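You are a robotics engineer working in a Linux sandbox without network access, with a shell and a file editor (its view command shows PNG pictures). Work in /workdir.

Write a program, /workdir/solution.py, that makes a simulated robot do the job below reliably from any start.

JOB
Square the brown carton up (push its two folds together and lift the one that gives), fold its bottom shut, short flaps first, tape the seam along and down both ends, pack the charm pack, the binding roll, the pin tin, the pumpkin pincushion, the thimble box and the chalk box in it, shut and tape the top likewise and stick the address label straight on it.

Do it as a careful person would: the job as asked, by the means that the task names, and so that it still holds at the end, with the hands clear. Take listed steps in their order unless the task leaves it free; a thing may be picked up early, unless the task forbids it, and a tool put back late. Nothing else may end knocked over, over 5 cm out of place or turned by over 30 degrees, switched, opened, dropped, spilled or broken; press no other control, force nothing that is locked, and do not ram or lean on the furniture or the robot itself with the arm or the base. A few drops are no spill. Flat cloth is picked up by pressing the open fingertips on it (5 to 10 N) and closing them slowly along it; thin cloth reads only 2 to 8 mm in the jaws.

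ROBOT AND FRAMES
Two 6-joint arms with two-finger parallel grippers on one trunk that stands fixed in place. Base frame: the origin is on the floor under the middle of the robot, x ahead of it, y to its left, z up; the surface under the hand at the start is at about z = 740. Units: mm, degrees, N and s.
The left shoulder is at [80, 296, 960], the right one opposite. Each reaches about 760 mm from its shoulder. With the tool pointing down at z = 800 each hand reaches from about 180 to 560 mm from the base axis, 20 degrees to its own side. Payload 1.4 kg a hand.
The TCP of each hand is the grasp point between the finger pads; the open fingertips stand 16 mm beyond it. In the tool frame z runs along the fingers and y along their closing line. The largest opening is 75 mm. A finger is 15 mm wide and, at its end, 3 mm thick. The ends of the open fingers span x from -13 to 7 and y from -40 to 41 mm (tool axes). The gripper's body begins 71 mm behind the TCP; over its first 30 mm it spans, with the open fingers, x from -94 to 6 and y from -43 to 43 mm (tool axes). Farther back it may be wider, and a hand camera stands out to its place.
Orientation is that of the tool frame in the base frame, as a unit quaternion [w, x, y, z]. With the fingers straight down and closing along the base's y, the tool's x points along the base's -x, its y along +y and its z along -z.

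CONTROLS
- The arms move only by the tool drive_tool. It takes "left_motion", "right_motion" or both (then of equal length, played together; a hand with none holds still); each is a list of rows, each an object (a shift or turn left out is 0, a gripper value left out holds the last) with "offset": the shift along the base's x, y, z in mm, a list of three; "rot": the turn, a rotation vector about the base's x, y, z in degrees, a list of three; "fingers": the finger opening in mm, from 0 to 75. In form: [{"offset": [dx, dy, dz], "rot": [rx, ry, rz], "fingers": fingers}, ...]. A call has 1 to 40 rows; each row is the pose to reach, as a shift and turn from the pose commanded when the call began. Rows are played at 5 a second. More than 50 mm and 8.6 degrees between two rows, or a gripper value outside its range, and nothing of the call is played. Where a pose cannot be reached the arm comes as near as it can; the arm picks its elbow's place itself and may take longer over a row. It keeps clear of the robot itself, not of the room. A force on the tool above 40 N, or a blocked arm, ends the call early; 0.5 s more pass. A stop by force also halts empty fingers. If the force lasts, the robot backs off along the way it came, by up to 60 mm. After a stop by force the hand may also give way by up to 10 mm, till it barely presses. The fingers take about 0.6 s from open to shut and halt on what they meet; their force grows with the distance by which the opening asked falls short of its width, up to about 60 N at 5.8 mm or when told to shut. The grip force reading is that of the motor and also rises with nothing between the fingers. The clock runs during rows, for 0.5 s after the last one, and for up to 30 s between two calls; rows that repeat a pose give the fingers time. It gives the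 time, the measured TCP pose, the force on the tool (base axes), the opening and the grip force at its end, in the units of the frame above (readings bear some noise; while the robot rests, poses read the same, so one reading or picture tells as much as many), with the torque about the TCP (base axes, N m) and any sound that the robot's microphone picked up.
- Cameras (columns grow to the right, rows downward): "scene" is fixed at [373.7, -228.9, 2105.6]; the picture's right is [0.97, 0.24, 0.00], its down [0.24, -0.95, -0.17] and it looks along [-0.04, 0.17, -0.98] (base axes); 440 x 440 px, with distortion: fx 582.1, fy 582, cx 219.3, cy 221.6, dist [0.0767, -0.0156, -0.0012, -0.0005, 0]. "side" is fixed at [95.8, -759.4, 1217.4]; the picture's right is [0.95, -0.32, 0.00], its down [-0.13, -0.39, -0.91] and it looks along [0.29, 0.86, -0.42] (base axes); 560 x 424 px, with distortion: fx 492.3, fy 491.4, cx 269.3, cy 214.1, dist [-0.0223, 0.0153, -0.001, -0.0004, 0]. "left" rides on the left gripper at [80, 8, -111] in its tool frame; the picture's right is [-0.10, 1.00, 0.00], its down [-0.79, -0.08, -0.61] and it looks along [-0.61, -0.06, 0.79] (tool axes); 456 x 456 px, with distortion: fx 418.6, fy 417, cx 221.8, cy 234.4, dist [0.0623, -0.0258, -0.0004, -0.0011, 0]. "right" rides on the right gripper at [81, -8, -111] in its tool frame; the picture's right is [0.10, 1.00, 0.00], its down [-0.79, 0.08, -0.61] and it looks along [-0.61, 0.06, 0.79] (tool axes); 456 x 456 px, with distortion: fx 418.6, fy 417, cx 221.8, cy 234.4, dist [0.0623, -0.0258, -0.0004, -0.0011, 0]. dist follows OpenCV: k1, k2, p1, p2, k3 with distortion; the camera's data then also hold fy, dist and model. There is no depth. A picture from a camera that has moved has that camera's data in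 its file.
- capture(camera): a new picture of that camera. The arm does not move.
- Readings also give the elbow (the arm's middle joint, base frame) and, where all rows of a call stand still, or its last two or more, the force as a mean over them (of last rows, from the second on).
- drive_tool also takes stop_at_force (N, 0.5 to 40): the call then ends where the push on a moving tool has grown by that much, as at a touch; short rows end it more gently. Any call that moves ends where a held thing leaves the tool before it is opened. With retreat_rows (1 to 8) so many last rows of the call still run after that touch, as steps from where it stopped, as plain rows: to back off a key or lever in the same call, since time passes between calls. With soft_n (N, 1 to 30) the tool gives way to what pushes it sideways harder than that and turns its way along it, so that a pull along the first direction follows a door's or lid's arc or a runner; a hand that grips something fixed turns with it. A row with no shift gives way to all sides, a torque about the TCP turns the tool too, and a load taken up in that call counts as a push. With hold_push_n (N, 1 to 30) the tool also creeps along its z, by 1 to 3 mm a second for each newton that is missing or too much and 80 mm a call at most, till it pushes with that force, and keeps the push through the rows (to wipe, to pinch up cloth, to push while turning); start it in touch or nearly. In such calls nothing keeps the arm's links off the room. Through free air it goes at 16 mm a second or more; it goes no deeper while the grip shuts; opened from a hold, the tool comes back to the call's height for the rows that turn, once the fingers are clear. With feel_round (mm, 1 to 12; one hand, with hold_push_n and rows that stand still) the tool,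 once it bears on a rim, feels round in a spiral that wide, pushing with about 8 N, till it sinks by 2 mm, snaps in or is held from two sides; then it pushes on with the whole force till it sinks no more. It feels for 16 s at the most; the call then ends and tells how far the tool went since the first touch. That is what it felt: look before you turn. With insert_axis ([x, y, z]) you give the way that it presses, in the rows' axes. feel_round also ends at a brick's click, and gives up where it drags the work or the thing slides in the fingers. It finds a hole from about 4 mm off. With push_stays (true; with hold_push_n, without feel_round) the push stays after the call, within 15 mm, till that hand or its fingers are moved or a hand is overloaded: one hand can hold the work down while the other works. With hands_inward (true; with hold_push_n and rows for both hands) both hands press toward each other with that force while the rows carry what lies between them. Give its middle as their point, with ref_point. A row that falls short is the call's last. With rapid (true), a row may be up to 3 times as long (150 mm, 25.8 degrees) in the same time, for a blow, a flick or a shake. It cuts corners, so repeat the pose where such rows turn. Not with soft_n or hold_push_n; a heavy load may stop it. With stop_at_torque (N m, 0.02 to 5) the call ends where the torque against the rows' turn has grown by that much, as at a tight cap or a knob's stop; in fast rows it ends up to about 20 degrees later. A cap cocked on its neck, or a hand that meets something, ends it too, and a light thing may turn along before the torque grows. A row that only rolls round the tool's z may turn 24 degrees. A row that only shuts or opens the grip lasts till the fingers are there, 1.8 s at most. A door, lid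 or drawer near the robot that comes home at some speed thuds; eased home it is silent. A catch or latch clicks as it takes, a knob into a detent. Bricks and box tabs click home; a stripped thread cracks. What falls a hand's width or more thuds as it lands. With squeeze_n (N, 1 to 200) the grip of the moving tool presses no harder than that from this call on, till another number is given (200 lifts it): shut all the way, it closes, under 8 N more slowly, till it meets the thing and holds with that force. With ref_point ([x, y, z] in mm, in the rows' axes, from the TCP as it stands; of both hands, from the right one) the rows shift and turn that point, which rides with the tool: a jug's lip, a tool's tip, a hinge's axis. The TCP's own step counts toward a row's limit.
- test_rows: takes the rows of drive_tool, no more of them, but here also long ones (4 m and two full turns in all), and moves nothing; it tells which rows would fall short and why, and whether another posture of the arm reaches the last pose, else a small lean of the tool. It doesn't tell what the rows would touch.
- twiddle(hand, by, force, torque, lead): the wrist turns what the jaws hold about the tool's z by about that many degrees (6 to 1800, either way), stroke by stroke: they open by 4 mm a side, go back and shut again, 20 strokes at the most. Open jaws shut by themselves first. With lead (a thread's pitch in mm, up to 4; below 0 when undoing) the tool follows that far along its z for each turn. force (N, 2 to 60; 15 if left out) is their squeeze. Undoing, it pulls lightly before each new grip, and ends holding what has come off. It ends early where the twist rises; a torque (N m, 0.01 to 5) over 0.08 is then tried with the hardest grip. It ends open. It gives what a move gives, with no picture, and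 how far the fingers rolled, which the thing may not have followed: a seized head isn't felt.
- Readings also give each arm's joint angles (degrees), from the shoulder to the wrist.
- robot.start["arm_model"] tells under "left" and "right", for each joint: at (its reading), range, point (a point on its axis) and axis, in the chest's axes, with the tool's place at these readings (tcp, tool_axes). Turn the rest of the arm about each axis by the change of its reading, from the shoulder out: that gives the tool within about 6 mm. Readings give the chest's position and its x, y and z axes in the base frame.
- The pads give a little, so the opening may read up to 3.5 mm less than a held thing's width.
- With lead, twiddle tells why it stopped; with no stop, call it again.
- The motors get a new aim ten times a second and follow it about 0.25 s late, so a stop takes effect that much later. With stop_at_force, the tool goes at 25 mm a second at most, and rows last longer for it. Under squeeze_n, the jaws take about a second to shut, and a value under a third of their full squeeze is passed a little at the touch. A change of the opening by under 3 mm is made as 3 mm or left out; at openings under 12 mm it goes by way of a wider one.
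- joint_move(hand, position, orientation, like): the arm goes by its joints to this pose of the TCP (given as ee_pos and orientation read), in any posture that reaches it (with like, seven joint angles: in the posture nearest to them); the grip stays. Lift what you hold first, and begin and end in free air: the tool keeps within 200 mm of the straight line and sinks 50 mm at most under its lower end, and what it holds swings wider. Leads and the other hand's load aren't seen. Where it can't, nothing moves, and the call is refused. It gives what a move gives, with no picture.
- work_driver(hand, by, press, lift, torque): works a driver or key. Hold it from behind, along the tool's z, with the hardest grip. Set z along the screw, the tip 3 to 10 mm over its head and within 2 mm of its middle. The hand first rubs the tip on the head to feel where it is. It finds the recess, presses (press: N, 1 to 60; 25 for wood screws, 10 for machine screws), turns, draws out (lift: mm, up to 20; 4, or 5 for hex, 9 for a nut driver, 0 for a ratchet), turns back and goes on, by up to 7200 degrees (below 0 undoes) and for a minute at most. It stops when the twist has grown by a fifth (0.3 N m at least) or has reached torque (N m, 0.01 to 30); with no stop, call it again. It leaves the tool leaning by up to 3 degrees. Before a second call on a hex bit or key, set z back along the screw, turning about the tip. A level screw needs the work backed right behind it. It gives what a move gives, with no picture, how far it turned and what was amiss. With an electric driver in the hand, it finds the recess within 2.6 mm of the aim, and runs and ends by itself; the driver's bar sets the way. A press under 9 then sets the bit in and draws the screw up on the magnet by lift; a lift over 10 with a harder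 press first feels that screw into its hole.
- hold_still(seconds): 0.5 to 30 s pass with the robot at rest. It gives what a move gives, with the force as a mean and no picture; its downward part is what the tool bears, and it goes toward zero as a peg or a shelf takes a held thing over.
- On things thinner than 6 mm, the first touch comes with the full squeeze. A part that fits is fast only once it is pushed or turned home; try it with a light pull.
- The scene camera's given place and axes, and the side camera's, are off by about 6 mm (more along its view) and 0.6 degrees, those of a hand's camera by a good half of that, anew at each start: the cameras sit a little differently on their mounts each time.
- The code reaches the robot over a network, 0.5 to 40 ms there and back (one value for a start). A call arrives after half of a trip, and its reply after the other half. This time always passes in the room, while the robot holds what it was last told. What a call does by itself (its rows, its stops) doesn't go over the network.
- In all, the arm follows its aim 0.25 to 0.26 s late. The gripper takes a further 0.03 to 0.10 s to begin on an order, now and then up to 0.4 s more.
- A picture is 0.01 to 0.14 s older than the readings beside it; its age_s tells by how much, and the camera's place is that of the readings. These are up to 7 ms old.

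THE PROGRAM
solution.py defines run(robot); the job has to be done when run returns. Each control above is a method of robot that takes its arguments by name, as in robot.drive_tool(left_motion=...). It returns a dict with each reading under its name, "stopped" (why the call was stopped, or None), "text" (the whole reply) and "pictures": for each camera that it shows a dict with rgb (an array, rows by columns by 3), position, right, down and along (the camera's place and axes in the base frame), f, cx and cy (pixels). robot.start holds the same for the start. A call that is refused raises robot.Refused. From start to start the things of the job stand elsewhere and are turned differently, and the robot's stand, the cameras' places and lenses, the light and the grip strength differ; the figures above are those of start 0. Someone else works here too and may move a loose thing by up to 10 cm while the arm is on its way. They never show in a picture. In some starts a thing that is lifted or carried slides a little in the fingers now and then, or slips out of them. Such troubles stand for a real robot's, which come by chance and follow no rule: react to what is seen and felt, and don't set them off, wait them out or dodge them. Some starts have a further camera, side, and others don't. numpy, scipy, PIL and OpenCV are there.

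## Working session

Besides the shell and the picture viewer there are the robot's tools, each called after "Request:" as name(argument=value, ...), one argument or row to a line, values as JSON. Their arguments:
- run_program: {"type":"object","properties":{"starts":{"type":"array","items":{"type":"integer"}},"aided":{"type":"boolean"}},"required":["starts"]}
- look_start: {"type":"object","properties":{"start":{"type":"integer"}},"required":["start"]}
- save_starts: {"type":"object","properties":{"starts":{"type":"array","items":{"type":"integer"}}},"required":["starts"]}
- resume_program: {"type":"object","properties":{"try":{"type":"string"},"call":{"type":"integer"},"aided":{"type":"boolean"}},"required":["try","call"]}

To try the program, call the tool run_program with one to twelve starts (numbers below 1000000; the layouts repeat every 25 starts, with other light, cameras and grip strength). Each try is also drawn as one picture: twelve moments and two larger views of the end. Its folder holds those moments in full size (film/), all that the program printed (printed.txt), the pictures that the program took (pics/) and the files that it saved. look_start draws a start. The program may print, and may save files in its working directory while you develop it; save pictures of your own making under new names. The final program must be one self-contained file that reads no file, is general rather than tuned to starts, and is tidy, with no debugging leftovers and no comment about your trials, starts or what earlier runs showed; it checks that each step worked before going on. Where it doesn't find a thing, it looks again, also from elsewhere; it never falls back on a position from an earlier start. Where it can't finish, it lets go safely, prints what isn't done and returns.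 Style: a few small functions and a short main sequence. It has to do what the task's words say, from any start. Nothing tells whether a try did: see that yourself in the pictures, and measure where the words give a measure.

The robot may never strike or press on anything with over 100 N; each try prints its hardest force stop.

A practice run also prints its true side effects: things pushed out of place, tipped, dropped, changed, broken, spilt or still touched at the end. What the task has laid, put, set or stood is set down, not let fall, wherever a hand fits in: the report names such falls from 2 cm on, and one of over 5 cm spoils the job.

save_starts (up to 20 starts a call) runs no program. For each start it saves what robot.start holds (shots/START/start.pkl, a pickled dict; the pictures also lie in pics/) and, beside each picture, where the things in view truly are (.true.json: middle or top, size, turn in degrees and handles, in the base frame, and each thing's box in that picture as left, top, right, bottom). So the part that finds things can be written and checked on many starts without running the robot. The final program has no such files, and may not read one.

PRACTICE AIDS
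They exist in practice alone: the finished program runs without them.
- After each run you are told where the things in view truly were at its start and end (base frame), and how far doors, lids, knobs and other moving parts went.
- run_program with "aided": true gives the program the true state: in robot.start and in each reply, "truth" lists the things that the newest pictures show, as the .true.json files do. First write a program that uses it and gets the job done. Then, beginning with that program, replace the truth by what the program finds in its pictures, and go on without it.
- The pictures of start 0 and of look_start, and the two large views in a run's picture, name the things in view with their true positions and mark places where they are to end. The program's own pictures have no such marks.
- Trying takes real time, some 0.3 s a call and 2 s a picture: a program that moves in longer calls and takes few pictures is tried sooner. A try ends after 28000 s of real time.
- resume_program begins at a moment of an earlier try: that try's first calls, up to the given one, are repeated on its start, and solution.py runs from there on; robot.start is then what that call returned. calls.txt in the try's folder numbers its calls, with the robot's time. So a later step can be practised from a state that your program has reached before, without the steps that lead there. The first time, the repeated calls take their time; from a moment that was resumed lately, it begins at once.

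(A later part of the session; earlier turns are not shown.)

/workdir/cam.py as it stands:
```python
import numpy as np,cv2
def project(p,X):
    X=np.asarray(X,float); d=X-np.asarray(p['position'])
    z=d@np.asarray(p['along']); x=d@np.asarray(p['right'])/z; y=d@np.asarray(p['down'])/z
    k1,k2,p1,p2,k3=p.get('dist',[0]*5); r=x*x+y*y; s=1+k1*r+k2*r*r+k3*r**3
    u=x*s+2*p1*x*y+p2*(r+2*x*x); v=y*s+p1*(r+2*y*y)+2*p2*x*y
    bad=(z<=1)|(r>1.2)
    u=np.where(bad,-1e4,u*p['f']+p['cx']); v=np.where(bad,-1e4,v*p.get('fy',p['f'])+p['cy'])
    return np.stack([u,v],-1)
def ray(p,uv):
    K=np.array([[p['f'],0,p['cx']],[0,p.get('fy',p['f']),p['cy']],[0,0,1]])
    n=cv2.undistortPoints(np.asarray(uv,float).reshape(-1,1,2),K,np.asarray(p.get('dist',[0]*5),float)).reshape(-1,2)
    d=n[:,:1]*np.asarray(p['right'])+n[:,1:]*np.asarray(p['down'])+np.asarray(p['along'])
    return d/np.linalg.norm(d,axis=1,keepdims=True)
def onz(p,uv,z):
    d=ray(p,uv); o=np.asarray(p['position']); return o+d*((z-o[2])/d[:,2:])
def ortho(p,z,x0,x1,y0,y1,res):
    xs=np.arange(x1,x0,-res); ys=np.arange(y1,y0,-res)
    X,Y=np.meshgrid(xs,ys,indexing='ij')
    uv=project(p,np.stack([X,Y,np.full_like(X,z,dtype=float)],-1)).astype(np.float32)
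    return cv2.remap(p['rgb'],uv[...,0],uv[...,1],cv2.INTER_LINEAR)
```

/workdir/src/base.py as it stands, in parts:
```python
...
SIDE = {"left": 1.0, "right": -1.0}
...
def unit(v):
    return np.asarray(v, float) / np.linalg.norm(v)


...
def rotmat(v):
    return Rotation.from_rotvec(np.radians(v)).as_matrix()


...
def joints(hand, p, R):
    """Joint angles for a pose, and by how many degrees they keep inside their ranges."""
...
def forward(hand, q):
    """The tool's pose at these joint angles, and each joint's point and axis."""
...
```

View /workdir/v/a.png

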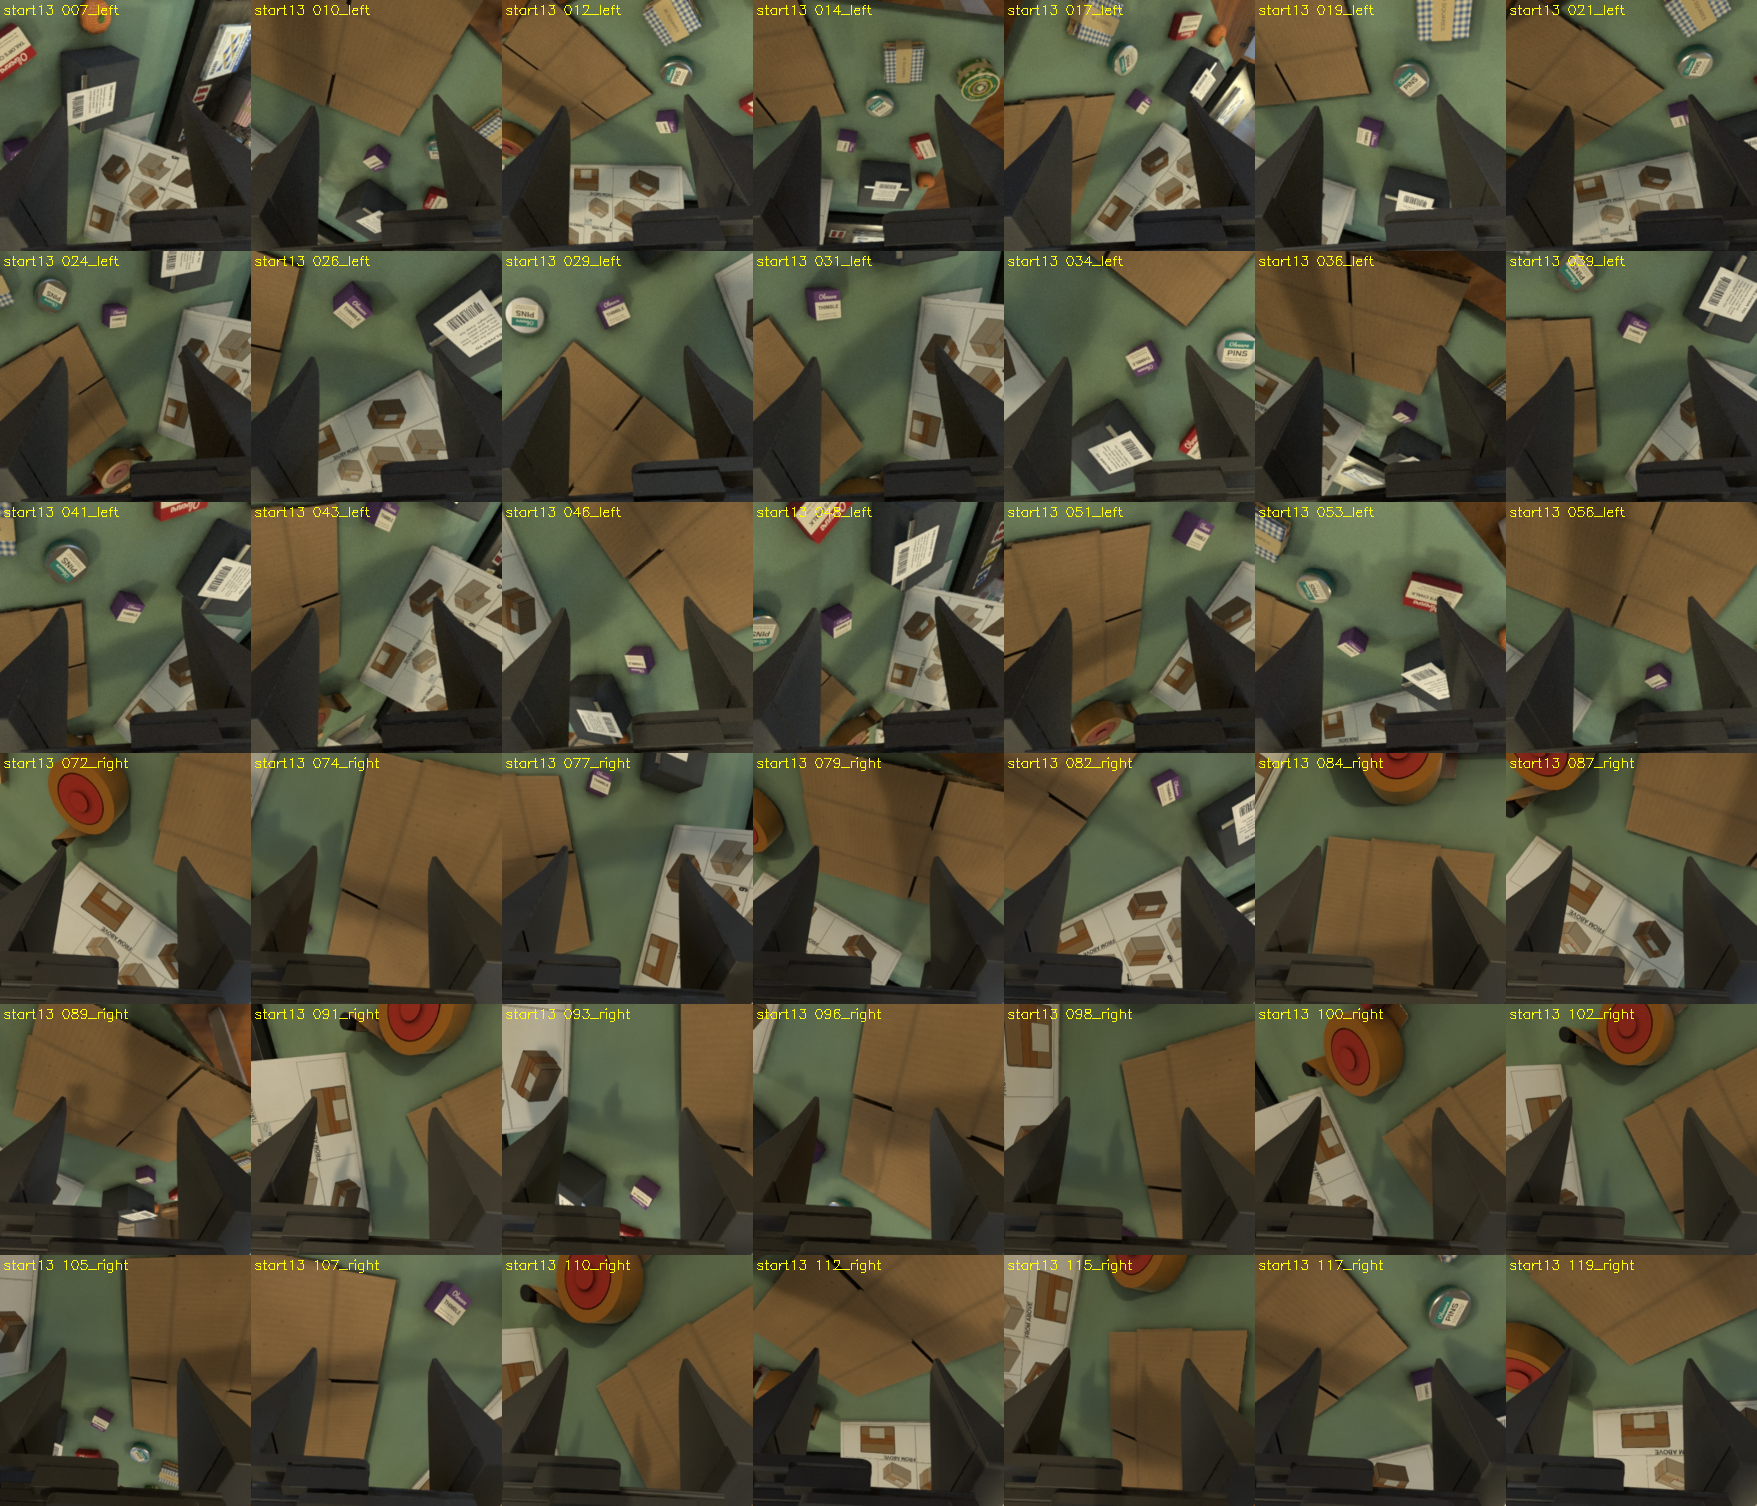

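```bash
cd /workdir && cat > ba0.py <<'E'
import pickle,sys,time,os,numpy as np,cv2
exec(open('src/base.py').read())
from cam import *
from scipy.optimize import least_squares
np.set_printoptions(precision=2,suppress=True,linewidth=170)
def load(run):
    L=pickle.load(open(f'runs/{run}/log.pkl','rb')); V=[];last=None;hist=[]
    for r in L:
        if 'left_ee_pos' in r: last=r; hist.append(r)
        for c,p in r['pictures'].items():
            p=dict(p); p['name']=c; p['truth']=r.get('truth')
            if c in SIDE:
                w,x,y,z=last[c+'_orientation']
                p['q']=np.delete(last[c+'_joint angles'],2)
                p['dq']=p['q']-np.delete(hist[-2][c+'_joint angles'],2)
                p['tcp']=(np.array(last[c+'_ee_pos']),Rotation.from_quat([x,y,z,w]).as_matrix())
            V.append(p)
    return V
def mask(c,shape):
    m=np.full(shape[:2],255,np.uint8)
    if c in SIDE:
        cv2.fillPoly(m,[np.array([[0,230],[80,140],[140,160],[140,365],[295,365],[295,160],[350,150],[456,250],[456,456],[0,456]])],0)
    return m
def feats(p):
    s=cv2.SIFT_create(contrastThreshold=0.015)
    k,d=s.detectAndCompute(cv2.cvtColor(p['rgb'],cv2.COLOR_RGB2GRAY),mask(p['name'],p['rgb'].shape))
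    p['uv']=np.array([a.pt for a in k])-.25; p['des']=np.sqrt(d/d.sum(1,keepdims=True)); p['ray']=ray(p,p['uv'])
def tri(o1,d1,o2,d2):
    n=np.cross(d1,d2); nn=(n*n).sum(-1)+1e-12; b=o2-o1
    t1=(np.cross(b,d2)*n).sum(-1)/nn; t2=(np.cross(b,d1)*n).sum(-1)/nn
    return t1,t2
def epi(o1,d1,o2,d2):
    b=o2-o1; e1=np.cross(b,d1); e2=np.cross(b,d2)
    return (e1*d2).sum(-1)/np.sqrt((e1*e1).sum(-1)+(e2*e2).sum(-1))*420
def matches(V):
    M=[]
    for i,a in enumerate(V):
        for j,b in enumerate(V[:i]):
            S=a['des']@b['des'].T
            if min(S.shape)<3: continue
            k=S.argmax(1); P=np.sqrt(np.maximum(2-2*np.sort(S,1)[:,-2:],0))
            ok=(P[:,1]<.75*P[:,0])&(S.argmax(0)[k]==np.arange(len(k)))&(P[:,1]<.5)
            ok&=abs(epi(a['position'],a['ray'],b['position'],b['ray'][k]))<50
            if ok.sum()>=5: M+=[(i,m,j,k[m]) for m in np.where(ok)[0]]
    return np.array(M)
def grav(h,q):
    p,R,A=forward(h,q)
    ms=[(1,1.3,(A[1][0]+A[2][0])/2),(2,0.9,(A[2][0]+A[3][0])/2),(3,.45,A[4][0]),(4,.35,A[4][0]+20*R[:,2]),(5,.6,A[4][0]+80*R[:,2])]
    return np.array([sum(np.cross(c-A[j][0],-Z*m*9.81e-3)@A[j][1] for k,m,c in ms if k>=j) for j in range(6)])
if __name__=='__main__':
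  V=load(sys.argv[1])
  for p in V:
    feats(p)
    if 'q' in p: p['fk']=forward(p['name'],p['q'])[:2]; p['g']=grav(p['name'],p['q'])
  M=matches(V); print(len(V),len(M),[len(p['uv']) for p in V])
  D1=np.array([V[i]['ray'][m] for i,m,j,k in M]);D2=np.array([V[j]['ray'][k] for i,m,j,k in M])
  def poses(x):
    O=[];RR=[]
    for p in V:
        if p['name'] in SIDE:
            a=x[:24] if p['name']=='left' else x[24:48]
            p0,R0=p['fk']; p1,R1,_=forward(p['name'],p['q']+a[:6]+a[12:18]*p['g']+a[18:24]*np.sign(p['dq']))
            O.append(p1+R1@(R0.T@(p['position']-p0)+a[6:9])); RR.append(R1@rotmat(a[9:12])@R0.T)
        else:
            a=x[48:54] if p['name']=='scene' else x[54:60]
            O.append(p['position']+a[:3]);RR.append(rotmat(a[3:]))
    return np.array(O),np.array(RR)
  def res(x):
    O,R=poses(x)
    return epi(O[M[:,0]],np.einsum('nij,nj->ni',R[M[:,0]],D1),O[M[:,2]],np.einsum('nij,nj->ni',R[M[:,2]],D2))
  x=np.zeros(60)
  for g,b in ((1e-4,1e-4),(1,1e-4),(1,.3)):
    sig=np.array(([3]*6+[3]*3+[.4]*3+[g*.2]*3+[g]*3+[b]*6)*2+([6]*3+[.6]*3)*2)
    for sc in ([20,20,10,10,5,5,3,3] if g<.1 else [])+[2,2,1,1,1,1]:
        r=res(x); J=np.stack([(res(x+np.eye(60)[i]*1e-3)-r)/1e-3 for i in range(60)],1)
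        w=1/(1+(r/sc)**2)**2/sc**2
        H=J.T@(J*w[:,None])+np.diag(1/sig**2); x=x-np.linalg.solve(H,J.T@(w*r)+x/sig**2)
    r=res(x); print('median',np.median(abs(r)),'inl1',np.mean(abs(r)<1),'inl3',np.mean(abs(r)<3))
    print(x.reshape(5,12))
  print('sd');print(np.sqrt(np.diag(np.linalg.inv(H))).reshape(5,12))
  O,R=poses(x)
  for p,o,Rm in zip(V,O,R):
    p['position']=o
    for k in('right','down','along'):p[k]=Rm@p[k]
  pickle.dump((V,x),open(f'runs/{sys.argv[1]}/cal.pkl','wb'))
  print([round(float(np.median(abs(r[((M[:,0]==i)|(M[:,2]==i))&(abs(r)<6)]))),1) for i in range(len(V))])
E
time python3 ba0.py 004_start0 2>&1 | grep -v Warn; python3 ba0.py 004_start13 2>&1 | grep -v Warn
```

```text
54 11693 [1193, 1561, 499, 258, 354, 582, 318, 798, 295, 244, 198, 680, 161, 560, 253, 520, 254, 547, 163, 208, 350, 253, 305, 202, 389, 807, 399, 240, 126, 296, 244, 112, 201, 143, 193, 145, 78, 221, 278, 209, 155, 168, 174, 285, 114, 163, 163, 137, 195, 198, 176, 132, 300, 252]
median 0.7870387264409977 inl1 0.5859060976652698 inl3 0.8201488069785342
[[-3.95  1.3   0.69  3.12 -0.29  0.87  1.62  0.65 -5.59 -0.01 -0.17 -0.02]
 [ 0.    0.   -0.   -0.    0.    0.   -0.   -0.    0.   -0.    0.   -0.  ]
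 [ 1.98  1.29 -0.21 -3.98 -3.72 -1.08 -5.9   1.85 -1.04 -0.09 -0.19 -0.12]
 [ 0.    0.   -0.   -0.    0.    0.   -0.    0.   -0.    0.    0.   -0.  ]
 [ 2.86  5.41 -6.41  0.34 -0.79  2.17 -0.73  4.6  -0.94 -0.17 -0.11  0.96]]
median 0.7138097069283322 inl1 0.6165227058924143 inl3 0.8247669545882151
[[-3.71 -0.15  0.55  3.2  -0.22  1.01  0.61  0.56 -5.66  0.01 -0.13  0.02]
 [ 0.    0.07  0.18 -0.22  0.27  0.   -0.   -0.    0.   -0.    0.   -0.  ]
 [ 2.18 -0.27  0.2  -3.21 -3.81 -1.07 -7.78  2.37  0.65 -0.05  0.09 -0.14]
 [ 0.    0.1  -0.11  0.52  0.87  0.   -0.    0.   -0.    0.    0.   -0.  ]
 [ 2.77  5.56 -6.78  0.38 -0.7   2.31 -1.23  6.06  0.09 -0.15 -0.28  1.1 ]]
median 0.5002803247014456 inl1 0.7005900966390148 inl3 0.8263918583768066
[[-3.47  0.25  0.61  3.19 -0.21  1.09  0.64  0.53 -4.03  0.03 -0.09  0.  ]
 [ 0.    0.08  0.07  0.17  0.74  0.   -0.13 -0.1  -0.04 -0.05 -0.05 -0.08]
 [ 1.99 -0.56  0.1  -3.48 -3.81 -0.94 -8.42  3.36  0.37  0.11  0.13 -0.15]
 [ 0.    0.12  0.03  0.52  1.42  0.   -0.04  0.04  0.04  0.02  0.06 -0.12]
 [ 2.61  5.56 -7.91  0.29 -0.72  2.45 -0.71  5.39 -1.13 -0.24 -0.17  1.07]]
sd
[[0.04 0.11 0.11 0.05 0.01 0.38 0.17 0.84 0.36 0.02 0.02 0.38]
 [0.2  0.01 0.02 0.05 0.11 1.   0.   0.01 0.   0.01 0.01 0.01]
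 [0.03 0.12 0.15 0.12 0.02 0.38 0.26 0.81 0.5  0.04 0.04 0.38]
 [0.2  0.01 0.04 0.08 0.14 1.   0.01 0.01 0.01 0.01 0.01 0.02]
 [5.46 5.3  3.95 0.23 0.23 0.18 4.58 5.2  5.01 0.26 0.37 0.34]]
[0.5, 0.3, 0.4, 0.5, 0.3, 0.3, 0.5, 0.3, 0.6, 0.6, 0.7, 0.3, 0.5, 0.2, 0.4, 0.3, 0.5, 0.4, 0.5, 0.3, 0.4, 0.4, 0.3, 0.4, 0.4, 0.6, 0.4, 0.4, 0.8, 0.9, 0.5, 0.5, 0.6, 0.4, 0.6, 0.6, 0.6, 0.6, 0.4, 0.5, 0.5, 0.6, 1.0, 0.4, 0.4, 0.5, 0.5, 0.7, 0.3, 1.1, 0.6, 1.1, 0.6, 0.5]
54 9697 [1015, 1141, 830, 149, 560, 607, 645, 319, 441, 465, 542, 200, 339, 248, 222, 410, 417, 432, 179, 585, 233, 305, 126, 372, 131, 336, 105, 562, 236, 75, 157, 122, 305, 80, 222, 183, 205, 148, 51, 84, 175, 141, 128, 116, 134, 81, 210, 131, 117, 209, 122, 204, 157, 142]
median 0.7010846013417201 inl1 0.613488707847788 inl3 0.8102505929668969
[[ 1.22  1.7  -0.4  -3.53 -0.74  4.96  0.75 -1.08 -3.35 -0.2  -0.21 -0.14]
 [ 0.    0.   -0.   -0.    0.    0.   -0.    0.   -0.    0.   -0.   -0.  ]
 [-2.55  1.39  0.22  0.68 -0.96 -0.74  1.52 -0.89 -8.12  0.27 -0.45  0.02]
 [ 0.    0.    0.   -0.    0.    0.   -0.    0.    0.   -0.    0.   -0.  ]
 [ 0.03 -3.08 -0.28 -0.55 -0.02 -0.6  -5.49 -4.34 -5.37 -0.19  0.76 -0.24]]
median 0.6476222108568294 inl1 0.6439104877797257 inl3 0.8117974631329277
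[[ 1.53  0.16  0.2  -3.55 -0.65  5.09  0.29 -1.27 -0.19 -0.19 -0.18 -0.14]
 [ 0.    0.07  0.06  0.22  1.34  0.   -0.    0.   -0.    0.   -0.   -0.  ]
 [-2.29  0.26  0.46  0.78 -0.92 -0.57  0.38 -0.45 -6.73  0.26 -0.36 -0.01]
 [ 0.    0.06  0.07  0.11  0.85  0.   -0.   -0.    0.   -0.    0.   -0.  ]
 [-1.9  -3.96 -2.28 -0.52  0.2  -0.53 -5.83 -3.46 -5.99 -0.13  0.84 -0.11]]
median 0.5233830378615788 inl1 0.6865009796844385 inl3 0.81241621119934
[[ 1.41  0.58 -0.08 -3.76 -0.67  5.01 -0.02 -1.25 -0.01 -0.22 -0.17 -0.13]
 [ 0.    0.05  0.08  0.25  0.97  0.   -0.1  -0.01  0.    0.01 -0.07 -0.06]
 [-2.34  0.2   0.16  0.45 -0.84 -0.6   0.74 -0.26 -3.76  0.3  -0.45 -0.02]
 [ 0.    0.07  0.15  0.26  0.96  0.   -0.11  0.    0.03 -0.   -0.06 -0.04]
 [-1.42 -4.99 -2.79 -0.47  0.17 -0.24 -5.56 -3.34 -5.97 -0.09  0.89 -0.17]]
sd
[[0.05 0.12 0.09 0.07 0.01 0.38 0.2  0.83 0.45 0.02 0.03 0.38]
 [0.2  0.   0.02 0.05 0.13 1.   0.   0.   0.   0.01 0.01 0.01]
 [0.04 0.16 0.27 0.11 0.03 0.38 0.27 0.85 0.53 0.03 0.04 0.38]
 [0.2  0.01 0.05 0.08 0.15 1.   0.01 0.01 0.01 0.01 0.01 0.02]
 [4.97 4.26 4.09 0.25 0.29 0.32 5.   5.16 4.78 0.23 0.29 0.23]]
[0.6, 0.2, 0.4, 0.5, 0.4, 0.4, 0.4, 0.3, 0.4, 0.3, 0.5, 0.3, 0.5, 0.3, 0.7, 0.3, 0.3, 0.5, 0.4, 0.4, 0.6, 0.8, 0.5, 0.6, 0.5, 0.5, 0.6, 0.4, 0.7, 0.3, 0.4, 0.4, 0.3, 0.3, 0.4, 0.5, 0.3, 0.5, 0.8, 0.7, 0.4, 0.6, 0.4, 0.5, 0.7, 0.4, 0.3, 0.3, 0.4, 0.5, 0.4, 0.3, 0.4, 0.5]
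real	0m16.567s
user	0m19.179s
sys	0m1.228s
```

```bash
cd /workdir && cat > ba1.py <<'E'
from ba0 import *
run=sys.argv[1]
V=load(run)
for p in V:
    feats(p)
    if 'q' in p:
        p['q']=joints(p['name'],*p['tcp'])[0]*.5+p['q']*.5
        p['fk']=forward(p['name'],p['q'])[:2]; p['g']=grav(p['name'],p['q'])
M=matches(V)
D1=np.array([V[i]['ray'][m] for i,m,j,k in M]);D2=np.array([V[j]['ray'][k] for i,m,j,k in M])
N=84
def poses(x,tc=None):
    O=[];RR=[]
    for p in V:
        if p['name'] in SIDE:
            a=x[:36] if p['name']=='left' else x[36:72]
            p0,R0=p['fk']; p1,R1,A=forward(p['name'],p['q']+a[:6]+a[12:18]*p['g']+a[18:24]*np.sign(p['dq']))
            for k in range(3): p1=p1+a[30+k]*unit(A[k+2][0]-A[k+1][0])
            B=rotmat(a[27:30]); p1=A[0][0]+B@(p1-A[0][0])+a[24:27]; R1=B@R1
            if tc is not None: tc.append((p0,p1-p0))
            O.append(p1+R1@(R0.T@(p['position']-p0)+a[6:9])); RR.append(R1@rotmat(a[9:12])@R0.T)
        else:
            a=x[72:78] if p['name']=='scene' else x[78:84]
            O.append(p['position']+a[:3]);RR.append(rotmat(a[3:]))
    return np.array(O),np.array(RR)
def res(x):
    O,R=poses(x)
    return epi(O[M[:,0]],np.einsum('nij,nj->ni',R[M[:,0]],D1),O[M[:,2]],np.einsum('nij,nj->ni',R[M[:,2]],D2))
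x=np.zeros(N)
for t,l in ((1e-4,1e-4),(1,1e-4),(1,3)):
    sig=np.array(([3]*6+[3]*3+[.4]*3+[.2]*3+[1]*3+[.3]*6+[25]*3+[t,t,1e-4]+[l]*6)*2+([6]*3+[.6]*3)*2)
    for sc in ([20,20,10,10,5,5,3,3] if t<.1 else [])+[2,2,1,1,1,1]:
        r=res(x); J=np.stack([(res(x+np.eye(N)[i]*1e-3)-r)/1e-3 for i in range(N)],1)
        w=1/(1+(r/sc)**2)**2/sc**2
        H=J.T@(J*w[:,None])+np.diag(1/sig**2); x=x-np.linalg.solve(H,J.T@(w*r)+x/sig**2)
    r=res(x); print('median',np.median(abs(r)),'inl1',np.mean(abs(r)<1),'inl3',np.mean(abs(r)<3))
    print(x.reshape(7,12))
    if t<.1:
        tc=[];O,R=poses(x,tc);tc=np.array(tc)
        print('tcp err mean/sd',tc[:26,1].mean(0),tc[:26,1].std(0),tc[26:,1].mean(0),tc[26:,1].std(0))
        W=[]
        for p,o,Rm in zip(V,O,R):
            p=dict(p);p['position']=o
            for k in('right','down','along'):p[k]=Rm@p[k]
            W.append(p)
        pickle.dump((W,x),open(f'runs/{run}/cal.pkl','wb'))
E
(python3 ba1.py 004_start0 > /tmp/o1 2>&1 & python3 ba1.py 004_start13 >/tmp/o2 2>&1; wait); cat /tmp/o1 /tmp/o2
```

```text
median 0.4488613862861912 inl1 0.718549559565552 inl3 0.8261352946207132
[[ -0.34   0.64   0.57   2.98  -0.21   1.16   1.55   0.39  -3.66   0.01  -0.08   0.  ]
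 [  0.     0.04   0.03   0.27   0.65   0.    -0.14  -0.11  -0.03  -0.04  -0.05  -0.08]
 [ 13.15   4.59   8.8   -0.    -0.     0.    -0.     0.     0.     0.     0.     0.  ]
 [ -0.64   0.38  -0.36  -3.6   -3.81  -0.8   -7.31   4.06   2.08   0.14   0.16  -0.17]
 [  0.     0.06  -0.02   0.74   1.6    0.    -0.04   0.04   0.05   0.02   0.03  -0.13]
 [-17.51  -4.29  10.74   0.     0.    -0.     0.    -0.    -0.     0.     0.     0.  ]
 [  1.98   0.21  -0.03  -0.13  -0.37   0.07  -1.74  -0.21  -1.1   -0.02   0.3    0.17]]
tcp err mean/sd [ 2.45 13.54 -0.33] [4.33 4.1  4.01] [-8.6   7.38  6.86] [5.81 4.07 6.33]
median 0.4409106561130927 inl1 0.7206875908663303 inl3 0.8274181134011802
[[ -0.24   1.09   0.32   2.96  -0.21   1.16   1.12   0.28  -2.39   0.    -0.04  -0.01]
 [  0.     0.03   0.05   0.36   1.15   0.    -0.14  -0.1   -0.03  -0.03  -0.05  -0.07]
 [ 11.6    5.44   7.39  -0.18  -0.85   0.    -0.     0.     0.     0.     0.     0.  ]
 [ -0.56  -0.42  -0.1   -3.65  -3.82  -0.79  -6.08   4.23  -0.26   0.17  -0.07  -0.17]
 [  0.     0.07  -0.01   0.49   0.42   0.    -0.06   0.05   0.05   0.03   0.    -0.13]
 [-16.09  -5.01   7.39  -0.03   0.31  -0.     0.    -0.    -0.     0.     0.     0.  ]
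 [  1.94   0.11  -0.16  -0.12  -0.39   0.06  -1.7   -0.13  -0.7    0.11   0.26   0.17]]
median 0.44027969542719125 inl1 0.7253912597280424 inl3 0.8270760283930557
[[ -0.25   0.77   0.6    3.01  -0.22   1.17   1.34   0.38  -3.33   0.01  -0.05   0.01]
 [  0.     0.05   0.03   0.52   0.97   0.    -0.14  -0.11  -0.03  -0.04  -0.05  -0.07]
 [ 11.74   5.9    7.87  -0.19  -0.89   0.     0.12   0.87   2.43   0.     0.     0.  ]
 [ -0.53   0.21  -0.33  -3.77  -3.86  -0.77  -5.88   4.29  -0.42   0.16  -0.07  -0.17]
 [  0.     0.04  -0.03   0.15   0.41   0.    -0.06   0.04   0.03   0.02  -0.01  -0.15]
 [-15.53  -5.02   2.91  -0.09   0.39  -0.     1.21  -1.85  -4.11   0.     0.     0.  ]
 [  1.94   0.1    0.16  -0.1   -0.39   0.07  -1.73  -0.14  -0.78   0.1    0.27   0.17]]
median 0.5152372057943145 inl1 0.6865009796844385 inl3 0.8127255852325461
[[ 0.05  0.46 -0.02 -3.77 -0.67  5.05  0.18 -1.19 -0.28 -0.21 -0.18 -0.11]
 [ 0.    0.05  0.07  0.23  0.76  0.   -0.1  -0.    0.01  0.01 -0.07 -0.07]
 [-6.75 -3.21 10.87 -0.    0.   -0.   -0.    0.   -0.    0.    0.    0.  ]
 [-0.78  0.47  0.19  0.29 -0.81 -0.56  1.76  0.04 -2.91  0.34 -0.53 -0.02]
 [ 0.    0.05  0.13  0.33  1.07  0.   -0.11  0.01  0.03 -0.   -0.07 -0.03]
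 [ 8.47 -6.21 14.4   0.   -0.   -0.   -0.    0.   -0.    0.    0.    0.  ]
 [ 1.96  1.59 -2.17 -0.23 -0.09 -0.2  -2.06 -1.04  0.72 -0.34  0.    0.37]]
tcp err mean/sd [  1.27 -13.56   6.52] [3.6  3.25 3.49] [  4.84 -11.34   4.42] [1.79 1.7  1.92]
median 0.5065143965948041 inl1 0.6866041043621739 inl3 0.8115912137774569
[[-0.02  0.25  0.04 -3.76 -0.67  5.04  0.25 -1.15 -0.58 -0.21 -0.19 -0.11]
 [ 0.    0.05  0.06  0.19  0.6   0.   -0.1  -0.    0.01  0.01 -0.07 -0.08]
 [-6.02 -3.02 13.48  0.35  0.12 -0.   -0.    0.   -0.    0.    0.    0.  ]
 [-0.73  0.97 -0.19  0.29 -0.83 -0.57  1.04  0.16 -1.98  0.36 -0.42 -0.02]
 [ 0.    0.05  0.17  0.44  1.52  0.   -0.11  0.    0.02 -0.   -0.06 -0.03]
 [ 8.06 -6.27 12.66  0.51 -0.54 -0.   -0.    0.   -0.    0.    0.    0.  ]
 [ 1.82  1.12 -1.21 -0.09 -0.15 -0.14 -1.93 -0.59 -0.3  -0.17  0.03  0.34]]
median 0.49387009958512196 inl1 0.6870166030731154 inl3 0.8112818397442508
[[-0.02  0.23 -0.12 -3.72 -0.66  5.06 -0.1  -1.08  0.15 -0.2  -0.14 -0.1 ]
 [ 0.    0.06  0.12  0.13  0.86  0.   -0.1  -0.    0.    0.01 -0.07 -0.07]
 [-6.77 -2.91 14.12  0.25 -0.01 -0.   -0.33  1.27 -0.62  0.    0.    0.  ]
 [-0.73  0.97 -0.39  0.42 -0.82 -0.54  0.8   0.18 -1.59  0.35 -0.39 -0.02]
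 [ 0.    0.05  0.2   0.33  1.64  0.   -0.11  0.    0.03  0.   -0.06 -0.03]
 [ 7.63 -6.43 11.86  0.53 -0.53 -0.   -0.66  1.   -1.74  0.    0.    0.  ]
 [ 1.81  1.04 -1.09 -0.1  -0.14 -0.13 -1.85 -0.5  -0.4  -0.16  0.07  0.32]]
```

```bash
cd /workdir && cat > grid.py <<'E'
from cam import *
def gridded(p,z,x0,x1,y0,y1,res,step=20):
    im=ortho(p,z,x0,x1,y0,y1,res)[:,:,::-1].copy(); o=im.copy()
    for x in range(x0,x1,step): cv2.line(o,(0,round((x1-x)/res)),(9999,round((x1-x)/res)),(255,255,0),1)
    for y in range(y0,y1,step): cv2.line(o,(round((y1-y)/res),0),(round((y1-y)/res),9999),(255,255,0),1)
    im=cv2.addWeighted(im,.6,o,.4,0)
    for x in range(x0,x1,step): cv2.putText(im,str(x),(0,round((x1-x)/res)),0,.4,(0,255,255))
    for y in range(y0,y1,step): cv2.putText(im,str(y),(round((y1-y)/res),12),0,.4,(0,255,255))
    return im
E
python3 -c "
import pickle
from grid import *
W,x=pickle.load(open('runs/004_start0/cal.pkl','rb'))
def sees(P):
    o=[]
    for i,p in enumerate(W):
        u,v=project(p,np.array(P,float))
        if i>1 and 10<u<446 and 10<v<350 and (v<160 or 130<u<300): o.append(i)
    return o
rows=[]
for P in [(469,75,748),(469,-265,752),(486,205,815),(520,-388,793)]:
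    s=sees(P); print(P,s); s=([0]+s[::max(1,len(s)//6)]+[1]*6)[:7]
    rows.append(np.hstack([gridded(W[i],P[2],P[0]-40,P[0]+40,P[1]-40,P[1]+40,1/3) for i in s]))
cv2.imwrite('v/a.png',np.vstack(rows))
"
```

```text
(469, 75, 748) [2, 3, 4, 5, 6, 7, 8, 9, 10, 11, 13, 14, 15, 16, 17, 18, 19, 20, 22, 24, 25, 26, 27, 31, 33, 36, 38, 40, 42, 43, 45, 46, 48, 49, 51, 52, 53]
(469, -265, 752) [12, 21, 23, 28, 29, 30, 31, 32, 34, 37, 39, 41, 42, 44, 47, 50, 53]
(486, 205, 815) [2, 3, 5, 7, 11, 15, 24, 25, 26, 52]
(520, -388, 793) [37]
```

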